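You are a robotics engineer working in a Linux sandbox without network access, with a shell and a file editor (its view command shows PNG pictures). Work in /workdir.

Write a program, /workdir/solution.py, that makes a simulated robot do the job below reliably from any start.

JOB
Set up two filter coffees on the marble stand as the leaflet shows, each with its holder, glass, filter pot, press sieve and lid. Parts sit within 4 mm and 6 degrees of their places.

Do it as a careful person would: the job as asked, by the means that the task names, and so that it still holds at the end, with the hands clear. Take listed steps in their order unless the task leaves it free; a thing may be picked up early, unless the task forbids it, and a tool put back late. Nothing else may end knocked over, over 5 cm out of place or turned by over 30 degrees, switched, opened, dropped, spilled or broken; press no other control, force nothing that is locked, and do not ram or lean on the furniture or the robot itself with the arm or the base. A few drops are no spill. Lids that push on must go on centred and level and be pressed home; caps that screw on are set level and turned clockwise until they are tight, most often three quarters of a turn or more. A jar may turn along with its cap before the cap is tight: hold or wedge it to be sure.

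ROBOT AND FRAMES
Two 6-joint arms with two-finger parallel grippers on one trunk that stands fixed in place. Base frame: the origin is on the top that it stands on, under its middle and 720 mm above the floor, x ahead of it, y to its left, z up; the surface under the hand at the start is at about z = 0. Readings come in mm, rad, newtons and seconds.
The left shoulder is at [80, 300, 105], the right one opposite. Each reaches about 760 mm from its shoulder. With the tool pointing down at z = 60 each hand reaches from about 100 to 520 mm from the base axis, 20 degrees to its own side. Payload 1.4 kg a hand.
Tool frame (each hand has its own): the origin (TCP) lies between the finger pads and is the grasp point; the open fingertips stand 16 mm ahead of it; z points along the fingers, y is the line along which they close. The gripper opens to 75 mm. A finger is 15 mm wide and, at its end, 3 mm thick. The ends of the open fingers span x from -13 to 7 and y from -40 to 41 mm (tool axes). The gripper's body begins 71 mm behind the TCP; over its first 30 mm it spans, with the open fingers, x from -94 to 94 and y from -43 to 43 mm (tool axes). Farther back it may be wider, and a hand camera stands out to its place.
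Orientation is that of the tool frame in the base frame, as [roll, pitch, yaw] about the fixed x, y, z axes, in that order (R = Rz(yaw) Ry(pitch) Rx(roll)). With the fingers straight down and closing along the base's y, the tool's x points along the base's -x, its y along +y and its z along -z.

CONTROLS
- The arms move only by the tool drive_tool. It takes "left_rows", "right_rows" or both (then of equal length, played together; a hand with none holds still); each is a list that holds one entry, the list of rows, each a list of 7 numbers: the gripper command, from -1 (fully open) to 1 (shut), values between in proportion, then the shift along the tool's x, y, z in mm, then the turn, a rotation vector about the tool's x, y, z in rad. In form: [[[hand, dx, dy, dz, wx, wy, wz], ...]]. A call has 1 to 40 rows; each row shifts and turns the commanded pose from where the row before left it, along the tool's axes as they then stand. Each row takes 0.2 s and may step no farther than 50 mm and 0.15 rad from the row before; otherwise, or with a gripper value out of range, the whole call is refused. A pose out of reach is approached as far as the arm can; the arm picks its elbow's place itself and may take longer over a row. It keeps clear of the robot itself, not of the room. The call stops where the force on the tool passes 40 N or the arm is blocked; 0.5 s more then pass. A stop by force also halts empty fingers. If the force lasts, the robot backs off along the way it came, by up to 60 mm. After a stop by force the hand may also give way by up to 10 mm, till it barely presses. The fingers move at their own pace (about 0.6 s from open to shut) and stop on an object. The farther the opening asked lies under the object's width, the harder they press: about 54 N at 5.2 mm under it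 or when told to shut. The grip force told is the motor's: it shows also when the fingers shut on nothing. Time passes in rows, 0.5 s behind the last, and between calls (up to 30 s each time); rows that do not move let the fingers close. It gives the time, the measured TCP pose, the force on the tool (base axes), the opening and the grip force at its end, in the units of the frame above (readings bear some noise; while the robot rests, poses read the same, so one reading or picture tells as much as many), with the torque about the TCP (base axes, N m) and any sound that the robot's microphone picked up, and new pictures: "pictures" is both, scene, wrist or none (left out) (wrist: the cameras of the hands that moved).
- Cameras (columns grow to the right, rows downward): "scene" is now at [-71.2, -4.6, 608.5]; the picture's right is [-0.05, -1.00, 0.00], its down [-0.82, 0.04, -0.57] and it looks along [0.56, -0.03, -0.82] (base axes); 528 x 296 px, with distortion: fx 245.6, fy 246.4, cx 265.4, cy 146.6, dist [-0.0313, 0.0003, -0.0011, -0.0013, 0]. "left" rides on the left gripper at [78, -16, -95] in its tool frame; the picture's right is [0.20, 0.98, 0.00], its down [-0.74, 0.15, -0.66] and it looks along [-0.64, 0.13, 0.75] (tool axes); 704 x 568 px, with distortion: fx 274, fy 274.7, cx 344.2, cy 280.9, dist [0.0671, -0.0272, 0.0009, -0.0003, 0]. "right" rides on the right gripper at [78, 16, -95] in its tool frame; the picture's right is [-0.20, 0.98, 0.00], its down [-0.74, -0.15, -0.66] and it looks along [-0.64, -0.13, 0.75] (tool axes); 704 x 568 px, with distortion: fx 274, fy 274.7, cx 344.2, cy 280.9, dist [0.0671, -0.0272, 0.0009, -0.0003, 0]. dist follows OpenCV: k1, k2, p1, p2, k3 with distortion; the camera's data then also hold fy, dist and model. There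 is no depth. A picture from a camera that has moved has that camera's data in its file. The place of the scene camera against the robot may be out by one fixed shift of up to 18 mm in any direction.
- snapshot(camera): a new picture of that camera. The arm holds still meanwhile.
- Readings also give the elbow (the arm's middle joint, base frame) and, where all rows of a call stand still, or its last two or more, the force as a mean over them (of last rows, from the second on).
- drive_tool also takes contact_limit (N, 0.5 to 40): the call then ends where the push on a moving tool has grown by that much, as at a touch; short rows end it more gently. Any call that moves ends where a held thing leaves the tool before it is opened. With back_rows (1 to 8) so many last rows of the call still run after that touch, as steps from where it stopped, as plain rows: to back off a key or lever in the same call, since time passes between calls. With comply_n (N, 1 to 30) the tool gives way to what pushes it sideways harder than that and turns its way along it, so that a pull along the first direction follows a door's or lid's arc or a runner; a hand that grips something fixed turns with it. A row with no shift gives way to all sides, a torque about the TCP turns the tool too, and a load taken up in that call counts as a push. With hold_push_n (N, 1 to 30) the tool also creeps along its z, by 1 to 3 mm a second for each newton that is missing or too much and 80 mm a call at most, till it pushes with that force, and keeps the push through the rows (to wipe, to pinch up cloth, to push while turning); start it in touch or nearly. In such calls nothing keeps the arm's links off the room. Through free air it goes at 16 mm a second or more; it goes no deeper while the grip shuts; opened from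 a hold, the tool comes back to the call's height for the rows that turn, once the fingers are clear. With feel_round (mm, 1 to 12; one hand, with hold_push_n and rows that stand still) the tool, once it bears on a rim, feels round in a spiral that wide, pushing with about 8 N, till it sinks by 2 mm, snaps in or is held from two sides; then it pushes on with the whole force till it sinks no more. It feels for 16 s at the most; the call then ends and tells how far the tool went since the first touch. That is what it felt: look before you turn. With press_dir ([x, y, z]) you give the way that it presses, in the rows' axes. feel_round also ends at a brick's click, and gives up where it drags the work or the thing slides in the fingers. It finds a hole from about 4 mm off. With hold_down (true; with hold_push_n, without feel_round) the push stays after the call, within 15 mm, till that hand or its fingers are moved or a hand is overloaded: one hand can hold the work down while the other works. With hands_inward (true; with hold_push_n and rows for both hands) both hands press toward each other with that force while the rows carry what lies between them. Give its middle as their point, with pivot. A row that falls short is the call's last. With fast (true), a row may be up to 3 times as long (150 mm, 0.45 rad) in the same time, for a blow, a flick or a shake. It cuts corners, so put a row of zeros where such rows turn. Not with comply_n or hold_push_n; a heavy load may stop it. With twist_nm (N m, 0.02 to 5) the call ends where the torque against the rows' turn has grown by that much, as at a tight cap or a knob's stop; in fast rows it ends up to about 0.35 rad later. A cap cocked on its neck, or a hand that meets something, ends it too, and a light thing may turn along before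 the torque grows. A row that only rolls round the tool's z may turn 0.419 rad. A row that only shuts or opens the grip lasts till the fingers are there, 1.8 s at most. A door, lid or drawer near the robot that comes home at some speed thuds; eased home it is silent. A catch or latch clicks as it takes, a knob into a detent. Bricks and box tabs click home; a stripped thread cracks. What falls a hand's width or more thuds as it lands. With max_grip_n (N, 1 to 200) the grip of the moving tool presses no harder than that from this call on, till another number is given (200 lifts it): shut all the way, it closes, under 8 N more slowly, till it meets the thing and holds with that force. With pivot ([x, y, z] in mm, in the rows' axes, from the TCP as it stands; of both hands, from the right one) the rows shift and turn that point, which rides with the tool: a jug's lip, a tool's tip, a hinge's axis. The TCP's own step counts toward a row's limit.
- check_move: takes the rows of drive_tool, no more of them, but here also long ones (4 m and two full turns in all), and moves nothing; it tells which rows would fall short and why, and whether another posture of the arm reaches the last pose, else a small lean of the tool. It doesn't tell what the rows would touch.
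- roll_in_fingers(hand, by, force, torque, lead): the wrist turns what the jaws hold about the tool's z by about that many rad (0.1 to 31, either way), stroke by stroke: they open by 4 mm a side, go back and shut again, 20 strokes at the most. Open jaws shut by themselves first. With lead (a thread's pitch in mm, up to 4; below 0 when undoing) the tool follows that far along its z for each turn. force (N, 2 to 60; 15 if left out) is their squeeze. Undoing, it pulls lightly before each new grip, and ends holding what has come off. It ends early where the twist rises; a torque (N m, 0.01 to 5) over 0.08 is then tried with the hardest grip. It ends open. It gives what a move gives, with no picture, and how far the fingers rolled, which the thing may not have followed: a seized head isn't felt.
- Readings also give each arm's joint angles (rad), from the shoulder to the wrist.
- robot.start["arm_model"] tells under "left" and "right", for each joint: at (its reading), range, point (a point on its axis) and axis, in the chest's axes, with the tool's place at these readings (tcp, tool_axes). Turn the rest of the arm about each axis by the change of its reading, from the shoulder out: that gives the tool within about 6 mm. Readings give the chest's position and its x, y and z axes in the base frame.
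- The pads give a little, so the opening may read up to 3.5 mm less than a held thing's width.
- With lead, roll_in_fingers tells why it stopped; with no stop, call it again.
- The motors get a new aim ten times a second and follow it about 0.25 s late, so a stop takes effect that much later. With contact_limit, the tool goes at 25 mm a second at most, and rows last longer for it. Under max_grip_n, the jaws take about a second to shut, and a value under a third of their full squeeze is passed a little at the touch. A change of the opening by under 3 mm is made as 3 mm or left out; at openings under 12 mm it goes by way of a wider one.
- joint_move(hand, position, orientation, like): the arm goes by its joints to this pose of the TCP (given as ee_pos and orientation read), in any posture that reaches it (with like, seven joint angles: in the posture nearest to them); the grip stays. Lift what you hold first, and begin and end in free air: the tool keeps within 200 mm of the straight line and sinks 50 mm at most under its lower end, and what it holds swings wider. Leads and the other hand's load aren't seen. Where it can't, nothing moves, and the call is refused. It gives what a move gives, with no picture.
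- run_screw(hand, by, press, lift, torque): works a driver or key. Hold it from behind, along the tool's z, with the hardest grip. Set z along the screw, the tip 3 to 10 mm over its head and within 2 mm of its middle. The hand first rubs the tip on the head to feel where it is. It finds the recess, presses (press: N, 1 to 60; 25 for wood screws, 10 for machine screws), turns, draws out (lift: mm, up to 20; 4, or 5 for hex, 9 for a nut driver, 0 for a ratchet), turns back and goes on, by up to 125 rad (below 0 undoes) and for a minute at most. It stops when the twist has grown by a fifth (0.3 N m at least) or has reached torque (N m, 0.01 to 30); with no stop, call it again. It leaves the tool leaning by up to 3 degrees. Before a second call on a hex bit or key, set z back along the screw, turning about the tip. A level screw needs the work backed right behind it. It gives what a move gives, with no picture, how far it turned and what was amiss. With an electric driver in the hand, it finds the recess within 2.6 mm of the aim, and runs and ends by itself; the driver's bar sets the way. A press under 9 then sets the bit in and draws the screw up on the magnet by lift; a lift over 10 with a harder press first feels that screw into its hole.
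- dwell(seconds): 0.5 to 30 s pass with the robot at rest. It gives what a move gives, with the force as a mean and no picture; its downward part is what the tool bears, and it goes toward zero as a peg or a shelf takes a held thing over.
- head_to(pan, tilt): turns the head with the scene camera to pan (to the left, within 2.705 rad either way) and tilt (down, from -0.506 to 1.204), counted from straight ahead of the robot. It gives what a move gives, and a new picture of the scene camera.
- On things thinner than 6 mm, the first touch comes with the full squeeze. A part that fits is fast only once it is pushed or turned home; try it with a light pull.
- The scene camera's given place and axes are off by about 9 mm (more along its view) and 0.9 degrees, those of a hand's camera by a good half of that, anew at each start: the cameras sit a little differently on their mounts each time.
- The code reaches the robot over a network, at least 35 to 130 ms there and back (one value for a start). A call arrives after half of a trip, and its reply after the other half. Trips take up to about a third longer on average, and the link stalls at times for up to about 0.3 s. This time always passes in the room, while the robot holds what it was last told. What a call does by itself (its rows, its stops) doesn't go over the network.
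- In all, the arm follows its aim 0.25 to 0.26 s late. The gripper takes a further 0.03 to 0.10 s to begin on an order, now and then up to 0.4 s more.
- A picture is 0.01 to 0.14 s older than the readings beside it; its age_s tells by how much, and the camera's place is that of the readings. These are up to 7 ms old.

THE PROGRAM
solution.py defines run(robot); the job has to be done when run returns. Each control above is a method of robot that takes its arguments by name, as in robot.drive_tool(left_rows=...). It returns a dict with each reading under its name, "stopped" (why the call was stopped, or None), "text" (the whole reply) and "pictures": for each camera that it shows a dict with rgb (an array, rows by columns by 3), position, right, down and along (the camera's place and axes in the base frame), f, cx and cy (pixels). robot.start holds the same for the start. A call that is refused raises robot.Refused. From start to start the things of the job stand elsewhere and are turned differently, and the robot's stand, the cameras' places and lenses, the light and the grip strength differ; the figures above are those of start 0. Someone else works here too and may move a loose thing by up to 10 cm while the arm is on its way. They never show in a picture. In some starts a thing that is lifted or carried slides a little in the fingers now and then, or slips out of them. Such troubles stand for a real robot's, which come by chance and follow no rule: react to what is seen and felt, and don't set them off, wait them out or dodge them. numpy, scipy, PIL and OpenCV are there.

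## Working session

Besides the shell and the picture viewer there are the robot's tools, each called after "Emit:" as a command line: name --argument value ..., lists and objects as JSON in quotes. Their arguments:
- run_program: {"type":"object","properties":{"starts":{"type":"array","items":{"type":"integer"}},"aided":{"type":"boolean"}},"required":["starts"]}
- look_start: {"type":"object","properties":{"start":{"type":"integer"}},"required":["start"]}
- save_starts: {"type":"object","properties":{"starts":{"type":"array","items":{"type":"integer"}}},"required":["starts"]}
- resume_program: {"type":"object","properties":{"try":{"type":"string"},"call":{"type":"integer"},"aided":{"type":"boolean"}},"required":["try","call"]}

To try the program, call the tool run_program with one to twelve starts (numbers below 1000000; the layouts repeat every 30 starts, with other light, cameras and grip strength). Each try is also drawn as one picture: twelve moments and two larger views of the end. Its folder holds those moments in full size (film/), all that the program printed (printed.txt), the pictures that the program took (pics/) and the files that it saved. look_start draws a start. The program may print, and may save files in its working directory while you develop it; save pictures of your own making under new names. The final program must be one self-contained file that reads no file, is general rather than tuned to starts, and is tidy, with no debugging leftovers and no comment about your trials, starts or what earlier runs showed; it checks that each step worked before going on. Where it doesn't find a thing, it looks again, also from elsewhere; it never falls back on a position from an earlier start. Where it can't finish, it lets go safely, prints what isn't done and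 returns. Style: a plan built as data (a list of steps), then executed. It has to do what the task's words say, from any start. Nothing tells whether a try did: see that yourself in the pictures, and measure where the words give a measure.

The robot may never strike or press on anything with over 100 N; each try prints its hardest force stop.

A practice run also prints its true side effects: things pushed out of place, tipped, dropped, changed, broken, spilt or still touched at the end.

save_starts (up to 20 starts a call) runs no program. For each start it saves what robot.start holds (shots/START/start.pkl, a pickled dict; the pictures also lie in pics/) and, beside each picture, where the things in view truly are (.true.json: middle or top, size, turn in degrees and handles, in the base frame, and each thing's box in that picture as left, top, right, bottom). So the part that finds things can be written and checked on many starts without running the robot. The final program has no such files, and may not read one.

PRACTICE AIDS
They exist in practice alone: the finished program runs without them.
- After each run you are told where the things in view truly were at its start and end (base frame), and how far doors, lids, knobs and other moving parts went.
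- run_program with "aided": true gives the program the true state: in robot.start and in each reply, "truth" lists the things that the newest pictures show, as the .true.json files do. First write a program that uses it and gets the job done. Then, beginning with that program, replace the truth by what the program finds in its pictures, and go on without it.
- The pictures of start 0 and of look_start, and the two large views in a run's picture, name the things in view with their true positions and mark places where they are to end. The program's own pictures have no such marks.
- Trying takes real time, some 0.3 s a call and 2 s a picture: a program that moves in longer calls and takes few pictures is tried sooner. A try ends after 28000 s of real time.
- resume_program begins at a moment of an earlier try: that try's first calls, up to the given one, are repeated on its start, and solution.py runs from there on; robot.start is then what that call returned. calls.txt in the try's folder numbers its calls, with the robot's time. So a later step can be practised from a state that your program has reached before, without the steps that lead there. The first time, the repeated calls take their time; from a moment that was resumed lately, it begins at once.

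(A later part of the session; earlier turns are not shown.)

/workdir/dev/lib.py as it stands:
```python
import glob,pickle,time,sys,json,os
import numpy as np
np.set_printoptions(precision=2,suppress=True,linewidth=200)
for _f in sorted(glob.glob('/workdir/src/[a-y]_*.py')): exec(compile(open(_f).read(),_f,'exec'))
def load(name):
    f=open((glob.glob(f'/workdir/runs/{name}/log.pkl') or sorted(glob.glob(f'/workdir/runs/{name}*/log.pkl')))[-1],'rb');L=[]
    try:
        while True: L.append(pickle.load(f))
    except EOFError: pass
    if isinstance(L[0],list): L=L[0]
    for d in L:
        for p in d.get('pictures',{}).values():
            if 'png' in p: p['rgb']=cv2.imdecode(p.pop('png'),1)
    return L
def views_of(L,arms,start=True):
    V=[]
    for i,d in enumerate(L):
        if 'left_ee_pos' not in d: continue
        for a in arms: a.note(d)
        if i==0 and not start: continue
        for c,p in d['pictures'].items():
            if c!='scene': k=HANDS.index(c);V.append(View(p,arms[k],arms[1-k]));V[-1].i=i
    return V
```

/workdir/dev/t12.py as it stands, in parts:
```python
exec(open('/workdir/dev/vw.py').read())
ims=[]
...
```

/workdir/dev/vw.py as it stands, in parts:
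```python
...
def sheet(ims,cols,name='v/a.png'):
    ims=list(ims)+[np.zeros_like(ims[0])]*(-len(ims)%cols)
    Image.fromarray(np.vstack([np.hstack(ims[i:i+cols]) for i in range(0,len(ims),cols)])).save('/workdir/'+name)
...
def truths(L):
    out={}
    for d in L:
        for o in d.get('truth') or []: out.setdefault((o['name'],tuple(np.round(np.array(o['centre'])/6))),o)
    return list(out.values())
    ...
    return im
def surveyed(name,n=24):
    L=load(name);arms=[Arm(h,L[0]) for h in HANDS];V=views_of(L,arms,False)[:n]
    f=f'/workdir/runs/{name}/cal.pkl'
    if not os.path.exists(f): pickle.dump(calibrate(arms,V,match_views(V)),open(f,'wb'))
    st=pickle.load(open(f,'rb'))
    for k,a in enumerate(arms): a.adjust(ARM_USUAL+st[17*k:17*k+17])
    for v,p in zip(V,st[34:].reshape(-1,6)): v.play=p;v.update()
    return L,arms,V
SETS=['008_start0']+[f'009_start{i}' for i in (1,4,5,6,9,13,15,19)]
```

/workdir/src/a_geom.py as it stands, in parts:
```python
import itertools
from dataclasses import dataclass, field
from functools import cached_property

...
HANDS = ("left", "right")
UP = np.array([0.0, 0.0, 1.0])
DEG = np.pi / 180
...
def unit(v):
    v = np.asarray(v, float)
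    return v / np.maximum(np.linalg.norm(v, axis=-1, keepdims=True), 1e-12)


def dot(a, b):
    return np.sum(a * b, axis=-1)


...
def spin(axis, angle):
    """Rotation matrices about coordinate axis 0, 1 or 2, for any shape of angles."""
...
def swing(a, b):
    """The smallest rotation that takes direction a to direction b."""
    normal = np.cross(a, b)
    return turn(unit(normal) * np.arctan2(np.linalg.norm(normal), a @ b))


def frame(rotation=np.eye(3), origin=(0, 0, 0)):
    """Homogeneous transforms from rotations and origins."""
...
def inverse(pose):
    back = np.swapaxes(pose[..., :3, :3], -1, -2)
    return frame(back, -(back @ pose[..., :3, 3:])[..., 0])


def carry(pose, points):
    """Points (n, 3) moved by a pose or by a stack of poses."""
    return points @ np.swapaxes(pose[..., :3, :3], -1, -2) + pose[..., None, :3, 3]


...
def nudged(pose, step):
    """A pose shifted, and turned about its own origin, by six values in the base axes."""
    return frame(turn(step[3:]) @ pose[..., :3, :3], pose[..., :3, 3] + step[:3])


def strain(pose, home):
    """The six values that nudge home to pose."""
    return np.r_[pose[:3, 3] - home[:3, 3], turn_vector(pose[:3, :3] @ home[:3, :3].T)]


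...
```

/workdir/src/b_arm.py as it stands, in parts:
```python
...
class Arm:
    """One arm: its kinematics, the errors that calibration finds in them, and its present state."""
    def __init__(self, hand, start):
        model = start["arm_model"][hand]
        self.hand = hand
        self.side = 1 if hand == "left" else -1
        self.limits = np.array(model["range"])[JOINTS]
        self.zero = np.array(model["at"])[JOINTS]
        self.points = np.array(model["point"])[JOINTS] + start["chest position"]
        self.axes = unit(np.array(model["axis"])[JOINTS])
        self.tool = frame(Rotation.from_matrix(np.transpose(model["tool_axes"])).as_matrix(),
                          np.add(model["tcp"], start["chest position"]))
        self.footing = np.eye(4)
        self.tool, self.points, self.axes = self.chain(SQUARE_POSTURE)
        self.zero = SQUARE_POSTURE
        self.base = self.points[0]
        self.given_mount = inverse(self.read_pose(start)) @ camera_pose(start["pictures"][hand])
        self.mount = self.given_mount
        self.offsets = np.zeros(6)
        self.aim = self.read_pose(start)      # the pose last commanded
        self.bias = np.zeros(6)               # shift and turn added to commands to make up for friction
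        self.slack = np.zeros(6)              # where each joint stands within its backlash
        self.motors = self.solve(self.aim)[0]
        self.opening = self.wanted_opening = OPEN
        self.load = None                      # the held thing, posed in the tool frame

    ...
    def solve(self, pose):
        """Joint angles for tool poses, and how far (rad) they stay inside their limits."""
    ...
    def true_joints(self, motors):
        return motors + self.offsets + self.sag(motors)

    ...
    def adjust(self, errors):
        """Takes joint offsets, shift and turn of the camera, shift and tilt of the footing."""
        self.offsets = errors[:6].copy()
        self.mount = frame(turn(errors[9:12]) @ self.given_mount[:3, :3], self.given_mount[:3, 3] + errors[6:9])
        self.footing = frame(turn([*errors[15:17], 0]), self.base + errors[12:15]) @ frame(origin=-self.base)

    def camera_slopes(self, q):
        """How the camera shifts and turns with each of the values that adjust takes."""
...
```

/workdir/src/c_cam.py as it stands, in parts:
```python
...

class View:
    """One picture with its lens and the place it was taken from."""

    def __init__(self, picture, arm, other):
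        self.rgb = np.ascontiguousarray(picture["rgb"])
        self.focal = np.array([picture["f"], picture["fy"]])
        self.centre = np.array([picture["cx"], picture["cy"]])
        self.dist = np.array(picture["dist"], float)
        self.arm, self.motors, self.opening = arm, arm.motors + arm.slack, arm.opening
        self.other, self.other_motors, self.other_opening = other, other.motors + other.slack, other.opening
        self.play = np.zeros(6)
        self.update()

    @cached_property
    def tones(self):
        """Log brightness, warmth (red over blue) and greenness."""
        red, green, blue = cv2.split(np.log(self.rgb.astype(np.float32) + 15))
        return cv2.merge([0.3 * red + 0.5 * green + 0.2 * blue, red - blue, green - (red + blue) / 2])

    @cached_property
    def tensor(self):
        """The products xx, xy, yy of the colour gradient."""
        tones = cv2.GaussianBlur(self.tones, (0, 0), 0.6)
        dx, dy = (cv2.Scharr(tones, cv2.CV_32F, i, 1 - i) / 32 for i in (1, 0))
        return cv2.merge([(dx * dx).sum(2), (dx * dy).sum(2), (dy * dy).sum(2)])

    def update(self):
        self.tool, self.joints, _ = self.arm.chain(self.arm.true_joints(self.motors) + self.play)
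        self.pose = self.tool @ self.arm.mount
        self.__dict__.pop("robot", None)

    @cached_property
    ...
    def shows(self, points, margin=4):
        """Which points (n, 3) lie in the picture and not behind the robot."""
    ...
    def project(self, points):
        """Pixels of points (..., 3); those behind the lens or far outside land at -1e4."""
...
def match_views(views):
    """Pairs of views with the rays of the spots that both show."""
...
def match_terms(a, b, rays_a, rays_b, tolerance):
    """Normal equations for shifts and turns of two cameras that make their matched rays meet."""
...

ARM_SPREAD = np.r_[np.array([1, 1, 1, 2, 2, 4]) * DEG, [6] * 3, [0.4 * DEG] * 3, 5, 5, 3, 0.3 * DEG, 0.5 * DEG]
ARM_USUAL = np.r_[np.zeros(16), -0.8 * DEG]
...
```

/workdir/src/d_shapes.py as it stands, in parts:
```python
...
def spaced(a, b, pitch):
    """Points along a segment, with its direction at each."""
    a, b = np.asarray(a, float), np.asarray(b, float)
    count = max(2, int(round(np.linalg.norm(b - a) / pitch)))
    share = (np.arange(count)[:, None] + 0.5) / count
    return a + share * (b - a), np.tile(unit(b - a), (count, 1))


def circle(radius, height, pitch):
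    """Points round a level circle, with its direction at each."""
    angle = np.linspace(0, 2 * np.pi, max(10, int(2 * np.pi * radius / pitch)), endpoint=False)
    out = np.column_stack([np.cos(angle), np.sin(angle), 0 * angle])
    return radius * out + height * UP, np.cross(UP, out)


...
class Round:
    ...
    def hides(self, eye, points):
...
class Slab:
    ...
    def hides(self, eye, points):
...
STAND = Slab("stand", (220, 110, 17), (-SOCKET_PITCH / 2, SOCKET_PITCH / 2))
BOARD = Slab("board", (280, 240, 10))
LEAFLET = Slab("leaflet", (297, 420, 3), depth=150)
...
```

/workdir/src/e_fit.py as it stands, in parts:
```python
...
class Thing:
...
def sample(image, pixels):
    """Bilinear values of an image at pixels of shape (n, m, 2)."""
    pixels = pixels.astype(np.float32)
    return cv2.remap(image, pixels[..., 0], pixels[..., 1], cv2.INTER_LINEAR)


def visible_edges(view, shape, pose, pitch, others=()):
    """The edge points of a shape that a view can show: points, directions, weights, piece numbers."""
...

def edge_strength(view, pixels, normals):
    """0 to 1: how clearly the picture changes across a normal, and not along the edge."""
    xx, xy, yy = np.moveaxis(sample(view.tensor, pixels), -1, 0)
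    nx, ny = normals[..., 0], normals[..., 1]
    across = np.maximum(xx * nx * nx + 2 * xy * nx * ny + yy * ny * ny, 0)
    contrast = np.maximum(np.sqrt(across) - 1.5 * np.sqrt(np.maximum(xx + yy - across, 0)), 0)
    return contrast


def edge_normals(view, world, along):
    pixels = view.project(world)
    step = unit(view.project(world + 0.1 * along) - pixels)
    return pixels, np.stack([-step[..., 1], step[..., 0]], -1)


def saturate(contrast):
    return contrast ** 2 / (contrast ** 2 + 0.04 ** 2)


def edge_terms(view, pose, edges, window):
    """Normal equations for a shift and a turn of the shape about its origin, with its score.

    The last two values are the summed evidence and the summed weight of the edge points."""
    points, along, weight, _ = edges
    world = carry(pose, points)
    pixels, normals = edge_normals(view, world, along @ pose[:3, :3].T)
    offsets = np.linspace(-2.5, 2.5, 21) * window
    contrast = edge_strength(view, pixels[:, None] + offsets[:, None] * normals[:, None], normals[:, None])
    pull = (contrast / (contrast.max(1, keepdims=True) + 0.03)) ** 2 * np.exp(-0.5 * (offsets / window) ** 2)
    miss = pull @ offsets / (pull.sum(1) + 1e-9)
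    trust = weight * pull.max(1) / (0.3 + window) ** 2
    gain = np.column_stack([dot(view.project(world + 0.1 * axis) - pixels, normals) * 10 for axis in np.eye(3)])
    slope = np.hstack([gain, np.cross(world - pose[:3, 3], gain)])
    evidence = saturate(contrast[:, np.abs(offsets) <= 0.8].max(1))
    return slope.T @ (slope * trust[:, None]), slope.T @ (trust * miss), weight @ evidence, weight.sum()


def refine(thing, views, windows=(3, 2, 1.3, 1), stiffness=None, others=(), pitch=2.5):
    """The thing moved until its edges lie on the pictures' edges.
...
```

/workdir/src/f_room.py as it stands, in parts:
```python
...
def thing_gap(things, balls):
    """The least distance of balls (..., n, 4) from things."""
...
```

View /workdir/v/a.png

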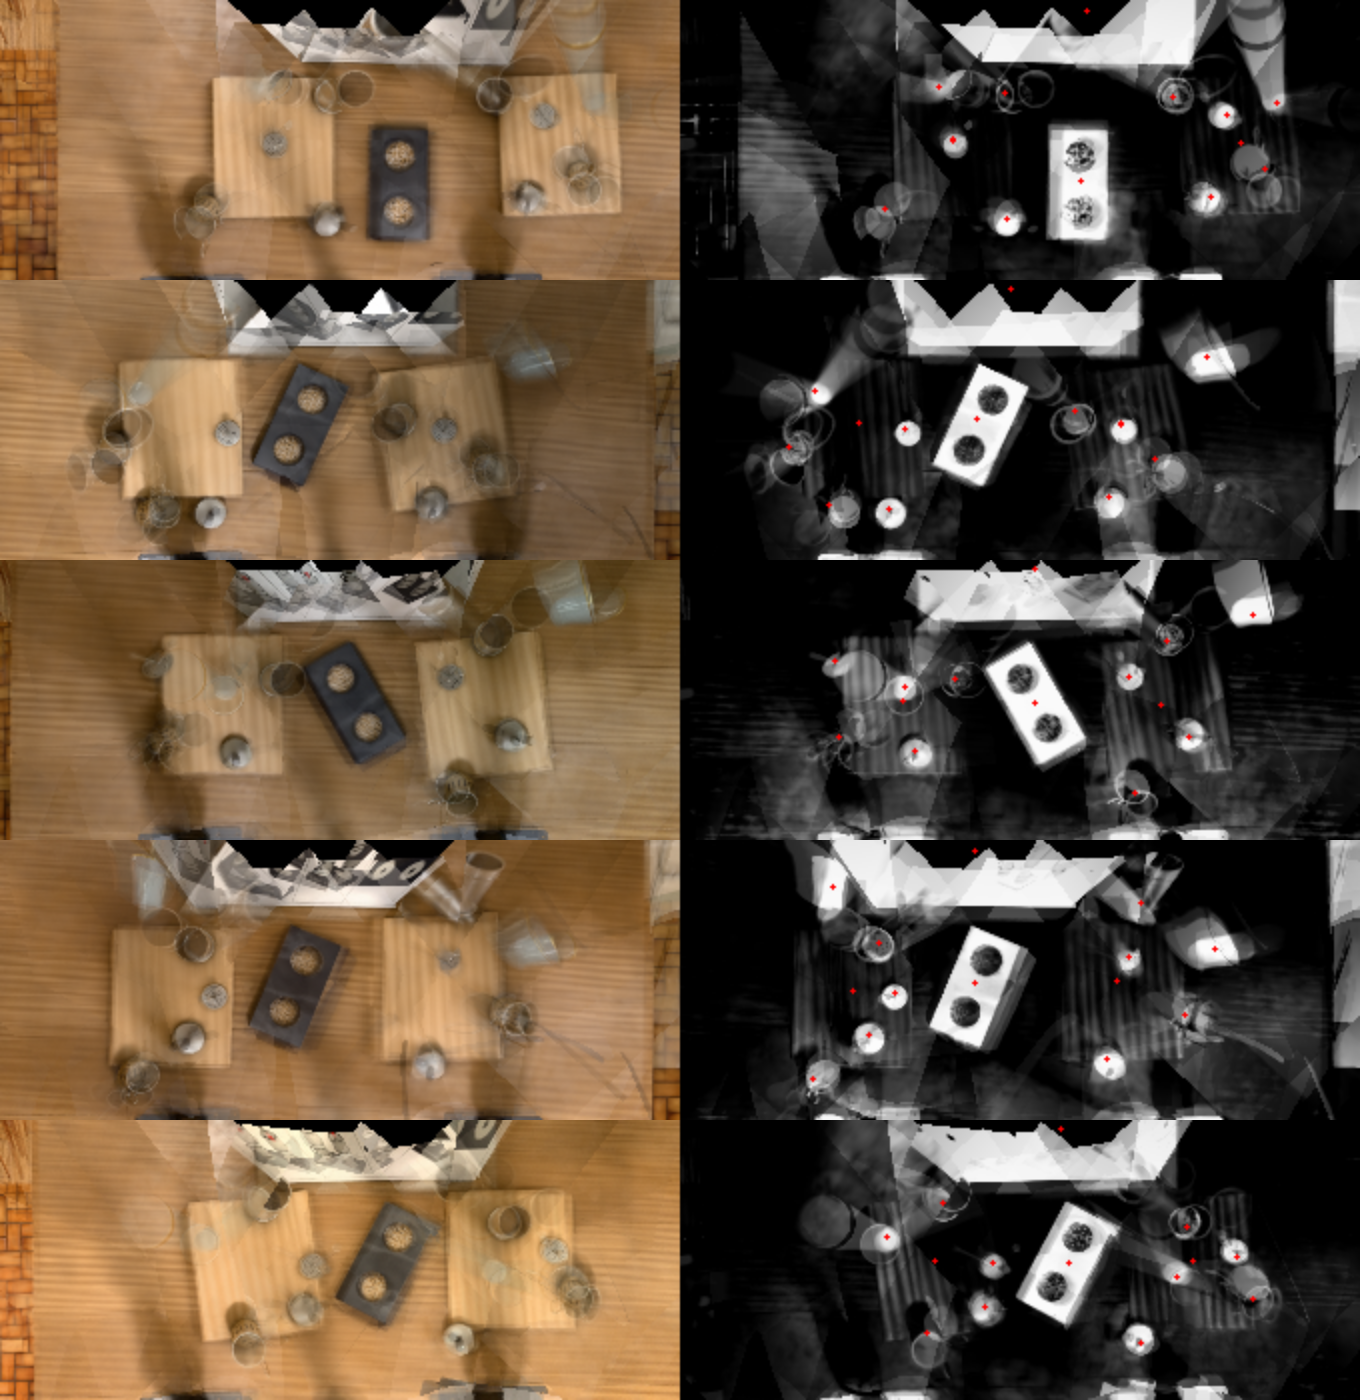

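```bash
cd /workdir && python - <<'EOF'
s=open('src/c_cam.py').read()
i=s.index('ARM_SPREAD = ')
s=s[:i].rstrip()+'\n'
s=s.replace('''    def update(self):''','''    @cached_property
    def edge_maps(self):
        """For eight edge directions: how much an edge near each pixel stands out from its surroundings."""
        maps = []
        for angle in np.arange(8) * np.pi / 8:
            normal = np.float32([-np.sin(angle), np.cos(angle)])
            near = cv2.dilate(saturate(contrast_across(self.tensor, normal), 0.06), np.ones((3, 3)))
            maps.append(127 * (cv2.GaussianBlur(near, (0, 0), 1.2) - 0.7 * cv2.blur(near, (21, 21))))
        return np.array(maps).astype(np.int8)

    def update(self):''')
s=s.replace('''class View:''','''def contrast_across(tensor, normals):
    """How clearly a picture changes along a normal, and not along the edge."""
    xx, xy, yy = np.moveaxis(tensor, -1, 0)
    nx, ny = normals[..., 0], normals[..., 1]
    across = np.maximum(xx * nx * nx + 2 * xy * nx * ny + yy * ny * ny, 0)
    return np.maximum(np.sqrt(across) - 1.5 * np.sqrt(np.maximum(xx + yy - across, 0)), 0)


def saturate(contrast, half=0.04):
    return contrast ** 2 / (contrast ** 2 + half ** 2)


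class View:''')
s=s.replace('''        self.play = np.zeros(6)
''','''        self.play = np.zeros(6)               # joint errors of this picture alone
''')
open('src/c_cam.py','w').write(s)
s=open('src/e_fit.py').read()
i=s.index('def edge_strength');j=s.index('def edge_normals')
s=s[:i]+s[j:]
i=s.index('def saturate');j=s.index('def edge_terms')
s=s[:i]+s[j:]
s=s.replace("contrast = edge_strength(view, pixels[:, None] + offsets[:, None] * normals[:, None], normals[:, None])",
"""across = pixels[:, None] + offsets[:, None] * normals[:, None]
    contrast = contrast_across(sample(view.tensor, across), normals[:, None])""")
s+='''

ARM_SPREAD = np.r_[np.array([1.2, 1, 1, 2.5, 2, 4]) * DEG, [6] * 3, [0.4 * DEG] * 3, 5, 5, 3, 0.3 * DEG, 0.5 * DEG]
ARM_USUAL = np.r_[np.zeros(16), -0.8 * DEG]


def align(views, windows, things=(), spreads=(), pairs=(), arms=(), play=0.12 * DEG, others=()):
    """Adjusts the views, the things and, if given, the arms' errors together, one round for each window.

    Matched rays are to meet and the things' edges to lie on the pictures' edges, within about that
    many pixels. Each thing is tied to the pose it came with by its spread (three mm, three rad)."""
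    size, count = len(ARM_SPREAD), len(views) + len(things)
    homes = [thing.pose for thing in things]
    spread = np.concatenate([np.full(6 * len(views), play), *spreads, *[ARM_SPREAD] * len(arms)])
    for window in windows:
        normal, pull = np.zeros((6 * count, 6 * count)), np.zeros(6 * count)

        def add(a, b, terms):
            index = np.r_[6 * a:6 * a + 6, 6 * b:6 * b + 6]
            normal[np.ix_(index, index)] += terms[0]
            pull[index] += terms[1]

        for a, b, rays_a, rays_b in pairs:
            add(a, b, match_terms(views[a], views[b], rays_a, rays_b, 0.4 * window))
        for k, thing in enumerate(things):
            evidence = total = 0
            for i, view in enumerate(views):
                edges = visible_edges(view, thing.shape, thing.pose, 2.5, [t for t in (*things, *others) if t is not thing])
                if len(edges[0]) > 8:
                    own, own_pull, seen, weight = edge_terms(view, thing.pose, edges, window)
                    link = np.hstack([-np.eye(6), np.eye(6)])
                    link[:3, 3:6] = np.cross(np.eye(3), thing.pose[:3, 3] - view.pose[:3, 3])
                    add(i, len(views) + k, (link.T @ own @ link, link.T @ own_pull))
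                    evidence, total = evidence + seen, total + weight
            thing.score = evidence / (total + 5)
        slopes = np.eye(6 * count, len(spread))
        for i, view in enumerate(views):
            own = view.arm.camera_slopes(view.arm.true_joints(view.motors))
            slopes[6 * i:6 * i + 6, 6 * i:6 * i + 6] = own[:, :6]
            if arms:
                first = 6 * count + size * arms.index(view.arm)
                slopes[6 * i:6 * i + 6, first:first + size] = own
        state = np.concatenate([view.play for view in views] + [strain(t.pose, h) for t, h in zip(things, homes)]
                               + [arm.errors - ARM_USUAL for arm in arms])
        step = np.linalg.solve(slopes.T @ normal @ slopes + np.diag(spread ** -2.0),
                               slopes.T @ pull - state / spread ** 2)
        for k, arm in enumerate(arms):
            arm.adjust(arm.errors + step[6 * count + size * k:][:size])
        for thing, own in zip(things, step[6 * len(views):6 * count].reshape(-1, 6)):
            thing.pose = nudged(thing.pose, own)
        for view, own in zip(views, step[:6 * count].reshape(-1, 6)):
            view.play = view.play + own
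            view.update()
'''
open('src/e_fit.py','w').write(s)
s=open('src/b_arm.py').read()
s=s.replace('''        self.mount = self.given_mount
        self.offsets = np.zeros(6)
''','''        self.errors = np.zeros(17)
        self.mount = self.given_mount
''').replace("self.offsets = errors[:6].copy()","self.errors = errors").replace("self.offsets","self.errors[:6]")
open('src/b_arm.py','w').write(s)
EOF
cat > src/h_find.py <<'EOF'


# ---------------------------------------------------------------- finding things

AREA = ((60, 660), (-700, 700))
LEAFLET_LEAN = 63 * DEG
LYING_FLAT = np.array([30, 30, 0.1, 0.03 * DEG, 0.03 * DEG, 0.2])


def area_grid(pitch, area=AREA):
    return np.stack(np.meshgrid(*(np.arange(*ends, pitch) for ends in area), indexing="ij"), -1).astype(float)


def ground_gradients(views, height, pitch):
    """Gradients of brightness and warmth over a level plane, averaged over the views: (x, y, axis, tone)."""
    grid = area_grid(pitch)
    points = np.concatenate([grid, np.full(grid.shape[:2] + (1,), height)], -1)
    total, weights = 0.0, 0.1
    for view in views:
        distance = np.linalg.norm(points - view.pose[:3, 3], axis=-1)
        seen = distance < 650
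        seen[seen] = view.shows(points[seen])
        weight = ndimage.binary_erosion(seen, iterations=3) * np.minimum(1, (330 / distance) ** 3)
        tones = sample(cv2.GaussianBlur(view.tones, (0, 0), 1.0), view.project(points))[..., :2]
        gradients = np.stack(np.gradient(cv2.GaussianBlur(tones, (0, 0), 0.8), axis=(0, 1)), -2)
        gradients /= np.sqrt(1 + np.sum(gradients ** 2, -2, keepdims=True) / 0.07 ** 2)
        total, weights = total + weight[..., None, None] * gradients, weights + weight
    return (total / weights[..., None, None]).astype(np.float32)


def find_outline(views, corners, height, yaws, count, taken=(), pitch=3.5):
    """Poses of a level outline, clear of things already taken, across which the colour steps most."""
    gradients, grid = ground_gradients(views, height, pitch), area_grid(pitch)
    spots = np.concatenate([grid, np.full(grid.shape[:2] + (1,), 5.0), np.zeros(grid.shape[:2] + (1,))], -1)
    gradients[thing_gap(taken, spots[..., None, :]) < 8] = 0
    sides = [spaced(a, b, pitch / 2) for a, b in zip(corners, corners[1:])]
    points, normals = np.vstack([s[0] for s in sides]), np.cross(np.vstack([s[1] for s in sides]), UP)
    half = int(np.linalg.norm(points, axis=1).max() / pitch) + 2
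    fits = []
    for yaw in yaws:
        kernel = np.zeros((2 * half + 1, 2 * half + 1, 2), np.float32)
        cells = np.round(points @ spin(2, yaw).T / pitch).astype(int) + half
        np.add.at(kernel, (cells[:, 0], cells[:, 1]), (normals @ spin(2, yaw).T)[:, :2])
        step = sum(cv2.filter2D(gradients[:, :, axis], -1, kernel[..., axis], borderType=cv2.BORDER_CONSTANT)
                   for axis in (0, 1))
        fits.append(np.linalg.norm(step, axis=-1))
    fits, poses = np.array(fits), []
    for _ in range(count):
        k, i, j = np.unravel_index(fits.argmax(), fits.shape)
        poses.append(frame(spin(2, yaws[k]), [*grid[i, j], 0]))
        fits[:, np.linalg.norm(grid - grid[i, j], axis=-1) < 230] = 0
    return poses


def find_slabs(views):
    """The leaflet, the stand and the two boards."""
    half = LEAFLET.size[1] / 2
    foot, = find_outline(views, [(0, -half, 0), (0, half, 0)], 3, np.arange(-30, 31) * DEG, 1)
    leaflet = Thing(LEAFLET, foot @ frame(spin(1, -LEAFLET_LEAN)) @ frame(origin=(LEAFLET.size[0] / 2, 0, 0)))
    slabs = [leaflet]
    for shape, count in ((STAND, 1), (BOARD, 2)):
        corners = shape.corners(0)[[0, 1, 2, 3, 0]]
        poses = find_outline(views, corners, shape.height, np.arange(0, 180, 1.5) * DEG, count, slabs)
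        slabs += [Thing(shape, pose) for pose in poses]
    return slabs


@lru_cache(None)
def templates(shape, count=48):
    """Points and directions of a part's edges as seen from its x side, for each 10 degrees off its axis."""
    out = []
    for angle in (np.arange(18) + 0.5) * 10 * DEG:
        eye = 280 * spin(1, angle)[:, 2] + shape.height / 2 * UP
        points, along, weight, _ = replace(shape, wire=()).edges(eye, 1.5)
        weight = weight * ~shape.hides(eye, points + 0.8 * unit(eye - points))
        chosen = np.searchsorted(np.cumsum(weight), (np.arange(count) + 0.5) / count * weight.sum())
        out.append(np.vstack([points[chosen] - shape.height / 2 * UP, along[chosen]]).T.astype(np.float32))
    return out


def rough_scores(shape, middles, axes, views):
    """How well a part with each of these middles and axes agrees with the views."""
    total, weights = np.zeros(len(middles)), np.full(len(middles), 0.6)
    for view in views:
        towards = view.pose[:3, 3] - middles
        distance = np.linalg.norm(towards, axis=1)
        near = np.flatnonzero(distance < 520)
        near = near[view.shows(middles[near], 20)]
        bins = (np.arccos(np.clip(dot(unit(towards[near]), axes[near]), -0.999, 1)) / (10 * DEG)).astype(int)
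        height, width = view.rgb.shape[:2]
        for k in np.unique(bins):
            for own in np.array_split(near[bins == k], 1 + np.sum(bins == k) // 3000):
                side = unit(np.cross(axes[own], towards[own]))
                turned = view.pose[:3, :3].T @ np.stack([np.cross(side, axes[own]), side, axes[own]], -1)
                local = (turned.astype(np.float32).reshape(-1, 3) @ templates(shape)[k]).reshape(len(own), 3, 2, -1)
                points = local[:, :, 0] - (towards[own] @ view.pose[:3, :3]).astype(np.float32)[..., None]
                flat = points[:, :2] / points[:, 2:]
                way = local[:, :2, 1] - flat * local[:, 2:, 1]
                direction = (np.arctan2(way[:, 1], way[:, 0]) * (8 / np.pi) + 8.5).astype(np.int32) & 7
                r2 = flat[:, 0] ** 2 + flat[:, 1] ** 2
                gain = 1 + r2 * (float(view.dist[0]) + r2 * float(view.dist[1]))
                column, row = ((flat[:, i] * gain * float(view.focal[i]) + float(view.centre[i] + 0.5))
                               .clip(0, size - 1).astype(np.int32) for i, size in enumerate((width, height)))
                weight = np.minimum(1, (300 / distance[own]) ** 3)
                total[own] += weight * view.edge_maps.take((direction * height + row) * width + column).mean(1) / 127
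                weights[own] += weight
    return total / weights


def rests(shape):
    """(tilt of the axis, height of the middle) for each way that a part can lie on a plane, upright first."""
    section = np.array([(side * r, z - shape.height / 2) for r, z in shape.solid for side in (-1, 1)])
    hull, out = ConvexHull(section), []
    for (a, b), (nr, nz, offset) in zip(section[hull.simplices], hull.equations):
        if nr > -1e-6 and (a @ (nz, -nr)) * (b @ (nz, -nr)) < 0:
            out.append((np.arctan2(abs(nr), -nz), -offset))
    return sorted(out)


def resting_places(shape, spots, slabs, tilt, height):
    """Middles and axes of a part that rests over these spots, on or against the slabs, in this way."""
    spots = np.column_stack([spots, np.zeros(len(spots))])
    ground, edge, outward = np.zeros(len(spots)), np.full(len(spots), 999.0), np.zeros(spots.shape)
    for slab in slabs:
        local = carry(inverse(slab.pose), spots)[:, :2]
        beyond = np.abs(local) - np.array(slab.shape.size[:2]) / 2
        away = np.where(beyond.max(1, keepdims=True) > 0, beyond.clip(0), beyond == beyond.max(1, keepdims=True))
        nearer = beyond.max(1) < edge
        edge[nearer], outward[nearer] = beyond.max(1)[nearer], (unit(away * np.sign(local)) @ slab.pose[:3, :2].T)[nearer]
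        ground[beyond.max(1) < 3] = slab.shape.height
    level = spots + (ground + height)[:, None] * UP
    if 0.1 < tilt < 3:
        axes = spin(2, np.arange(0, 360, 15) * DEG) @ spin(1, tilt)[:, 2]
        return np.repeat(level, len(axes), 0), np.tile(axes, (len(level), 1))
    middles, axes = [level], [np.tile(UP, (len(level), 1))]
    rim = (edge > -12) & (edge < shape.radius + 8)
    for lean in np.array([5, 11, 17, 23]) * DEG:
        middles.append(spots[rim] + (0.9 * shape.radius * np.sin(lean) + height * np.cos(lean)) * UP)
        axes.append(np.cos(lean) * UP + np.sin(lean) * outward[rim])
    return np.vstack(middles), np.vstack(axes) * np.cos(tilt)


def near_views(views, point, count=7):
    """The nearest views that show a point."""
    showing = [view for view in views if view.shows(point[None], 10)[0]]
    return sorted(showing, key=lambda view: np.linalg.norm(view.pose[:3, 3] - point))[:count]


def with_handle(thing, views, others=()):
    """A part turned about its axis until its handle lies where the views show it."""
    def evidence(pose):
        seen = total = 0
        for view in views:
            edges = visible_edges(view, thing.shape, pose, 2.5, others)
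            wire = edges[3] >= len(thing.shape.rings) + 2 * len(thing.shape.walls)
            if wire.any():
                terms = edge_terms(view, pose, [column[wire] for column in edges], 1)
                seen, total = seen + terms[2], total + terms[3]
        return seen / (total + 15)
    poses = [thing.pose @ frame(spin(2, angle)) for angle in np.arange(0, 360, 4) * DEG]
    return refine(Thing(thing.shape, max(poses, key=evidence)), views, (1.3, 1), others=others)


def search(shape, views, spots, slabs, ways, count):
    """The likeliest places of a part over these spots, each fitted to the views."""
    middles, axes = map(np.vstack, zip(*(resting_places(shape, spots, slabs, *way) for way in ways)))
    scores, found = rough_scores(shape, middles, axes, views), []
    bare = replace(shape, wire=())
    for _ in range(count):
        best = scores.argmax()
        pose = frame(swing(UP, axes[best] + (1e-9, 0, 0)), middles[best] - axes[best] * shape.height / 2)
        fitted = refine(Thing(bare, pose), near_views(views, middles[best]), (2.5, 1.5, 1), (0.05,) * 3 + (60,) * 3)
        found.append(Thing(shape, fitted.pose, fitted.score))
        found[-1].rough = scores[best]
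        scores[np.linalg.norm(middles - middles[best], axis=1) < 22] = -1
    return found
EOF
sed -i 's/^from dataclasses import dataclass, field/from dataclasses import dataclass, replace/; s/^from functools import cached_property/from functools import cached_property, lru_cache/' src/a_geom.py
python - <<'EOF'
s=open('/workdir/dev/vw.py').read()
i=s.index('def surveyed');j=s.index('SETS=')
s=s[:i]+'''def surveyed(name,n=24,verbose=False):
    L=load(name);arms=[Arm(h,L[0]) for h in HANDS];V=views_of(L,arms,False)[:n]
    f=f'/workdir/runs/{name}/cal.pkl'
    if not os.path.exists(f):
        for a in arms: a.adjust(ARM_USUAL)
        for v in V: v.update()
        t=time.time();P=match_views(V);t1=time.time()
        align(V,np.geomspace(40,1,24),pairs=P,arms=arms,play=0.02*DEG);align(V,[1]*5,pairs=P,arms=arms);t2=time.time()
        slabs=find_slabs(V);t3=time.time()
        align(V,[4,3,3,2,2,1.5,1.5,1,1,1],slabs[1:],[LYING_FLAT]*3,P,arms)
        print('times',np.diff([t,t1,t2,t3,time.time()]))
        pickle.dump(([a.errors for a in arms],[v.play for v in V],[(s.pose,s.score) for s in slabs]),open(f,'wb'))
    e,pl,sl=pickle.load(open(f,'rb'))
    for a,x in zip(arms,e): a.adjust(x)
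    for v,p in zip(V,pl): v.play=p;v.update()
    return L,arms,V,[Thing(s,*p) for s,p in zip((LEAFLET,STAND,BOARD,BOARD),sl)]
def gauge(L,slabs):
    T=truths(L);X=np.array([s.pose[:2,3] for s in slabs[1:]])
    C=np.array([o['centre'][:2] for o in T if 'board' in o['name'] or 'stand' in o['name']]);Y=np.array([C[np.linalg.norm(C-x,axis=1).argmin()] for x in X])
    a,b=(X-X.mean(0))@[1,1j],(Y-Y.mean(0))@[1,1j];ang=np.angle(np.sum(b*a.conj()));R=spin(2,ang)
    return frame(R,np.r_[Y.mean(0),0]-R@np.r_[X.mean(0),0])
'''+s[j:]
open('/workdir/dev/vw.py','w').write(s)
EOF
rm -f runs/*/cal.pkl
cat > dev/t11.py <<'EOF'
exec(open('/workdir/dev/vw.py').read())
for n in SETS[int(sys.argv[1])::2]:
    L,arms,V,slabs=surveyed(n);G=gauge(L,slabs);T=truths(L);print(n,'gauge',G[:2,3],np.arctan2(G[1,0],G[0,0])/DEG)
    for s in slabs:
        P=G@s.pose
        if s.shape is LEAFLET: P=P@frame(origin=(-148.5,0,0));P[0,3]+=96
        o=min([o for o in T if s.shape.name in o['name']],key=lambda o:np.linalg.norm(o['centre'][:2]-P[:2,3]))
        print('   ',s.shape.name,round(s.score,2),P[:2,3]-o['centre'][:2],round((np.arctan2(P[1,0],P[0,0])/DEG-o['yaw']+45)%90-45,1))
EOF
export OMP_NUM_THREADS=1; python dev/t11.py 0 > /tmp/o0 2>&1 & export OMP_NUM_THREADS=1; python dev/t11.py 1; wait; cat /tmp/o0
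```

```text
times [ 3.92  1.59 11.23  3.42]
009_start1 gauge [10.11 -0.58] 0.9889585879412831
    leaflet 0.0 [-6.59 -3.75] -0.0
    stand 0.85 [-0.02  0.28] -0.2
    board 0.74 [0.03 1.13] 0.2
    board 0.71 [-0.   -1.41] -0.3
times [ 4.08  1.38 10.32  3.35]
009_start5 gauge [ 4.57 -0.82] -0.17495081490507924
    leaflet 0.0 [-2.14  3.61] -0.2
    stand 0.87 [0.1  0.23] 0.5
    board 0.7 [-0.1  1.1] 0.3
    board 0.73 [-0.   -1.33] 0.0
times [ 3.18  1.45 10.89  3.36]
009_start9 gauge [ 8.95 -1.46] 0.9986144240212684
    leaflet 0.0 [-2.67  1.47] -0.0
    stand 0.88 [ 0.14 -0.45] 0.4
    board 0.69 [-0.14 -2.07] -0.0
    board 0.64 [-0.    2.52] 0.0
times [ 3.23  1.54 10.6   3.32]
009_start15 gauge [ 6.57 -6.32] 1.1700911514872843
    leaflet 0.0 [-2.76  0.25] 1.2
    stand 0.91 [-0.45  0.8 ] 0.5
    board 0.66 [0.17 1.21] -0.0
    board 0.6 [ 0.28 -2.01] -0.5
times [ 4.12  1.39 11.13  3.55]
008_start0 gauge [5.81 0.96] -0.7255580972558583
    leaflet 0.0 [ 2.08 -4.64] 1.3
    stand 0.9 [-0.02  0.7 ] 0.3
    board 0.68 [ 0.1 -1. ] -0.6
    board 0.6 [-0.08  0.31] 0.1
times [ 3.85  1.45 10.23  3.29]
009_start4 gauge [-0.63  4.18] -0.5769519703490308
    leaflet 0.0 [-1.44  0.89] 0.4
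    stand 0.88 [ 0.04 -0.14] 0.2
    board 0.68 [-0.    1.43] -0.1
    board 0.72 [-0.04 -1.29] 0.2
times [ 3.11  1.3  10.13  3.15]
009_start6 gauge [-0.31  3.57] -1.5735176376509623
    leaflet 0.0 [-3.02 -4.33] -0.6
    stand 0.87 [-0.03  0.29] 0.0
    board 0.63 [0.01 0.79] 0.2
    board 0.67 [ 0.02 -1.08] -0.1
times [ 3.33  1.66 11.08  3.31]
009_start13 gauge [6.31 0.35] 0.2651792014323675
    leaflet 0.0 [-1.31 -2.97] 0.3
    stand 0.9 [-0.41 -0.08] -0.0
    board 0.67 [0.21 1.34] 0.3
    board 0.62 [ 0.2  -1.26] 0.4
times [ 3.1   1.49 10.32  3.2 ]
009_start19 gauge [-21.   -14.57] 1.5807684530102606
    leaflet 0.0 [-9.63 19.77] 5.6
    stand 0.81 [-11.78  -2.2 ] 3.3
    board 0.45 [  2.66 237.28] 2.4
    board 0.56 [ 0.12 -3.08] 2.7
```

```bash
cd /workdir && cat > dev/t12.py <<'EOF'
exec(open('/workdir/dev/vw.py').read())
ims=[]
for n in ('009_start19','009_start15'):
    L,arms,V,slabs=surveyed(n);t=time.time()
    g=ground_gradients(V,10,3.5);print(time.time()-t)
    im=np.hstack([np.dstack([g[...,0,k],g[...,1,k],0*g[...,0,k]]) for k in (0,1)]);im=np.clip(128+im*2500,0,255).astype(np.uint8)
    for s in slabs[1:]:
        for c in carry(s.pose,s.shape.corners(0)): cv2.circle(im,(int((c[1]+700)/3.5),int((c[0]-60)/3.5)),2,(255,255,255),-1)
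    ims.append(cv2.resize(im[::-1],None,fx=2,fy=2))
sheet(ims,1)
EOF
python dev/t12.py
```

```text
1.907348394393921
1.7958869934082031
```

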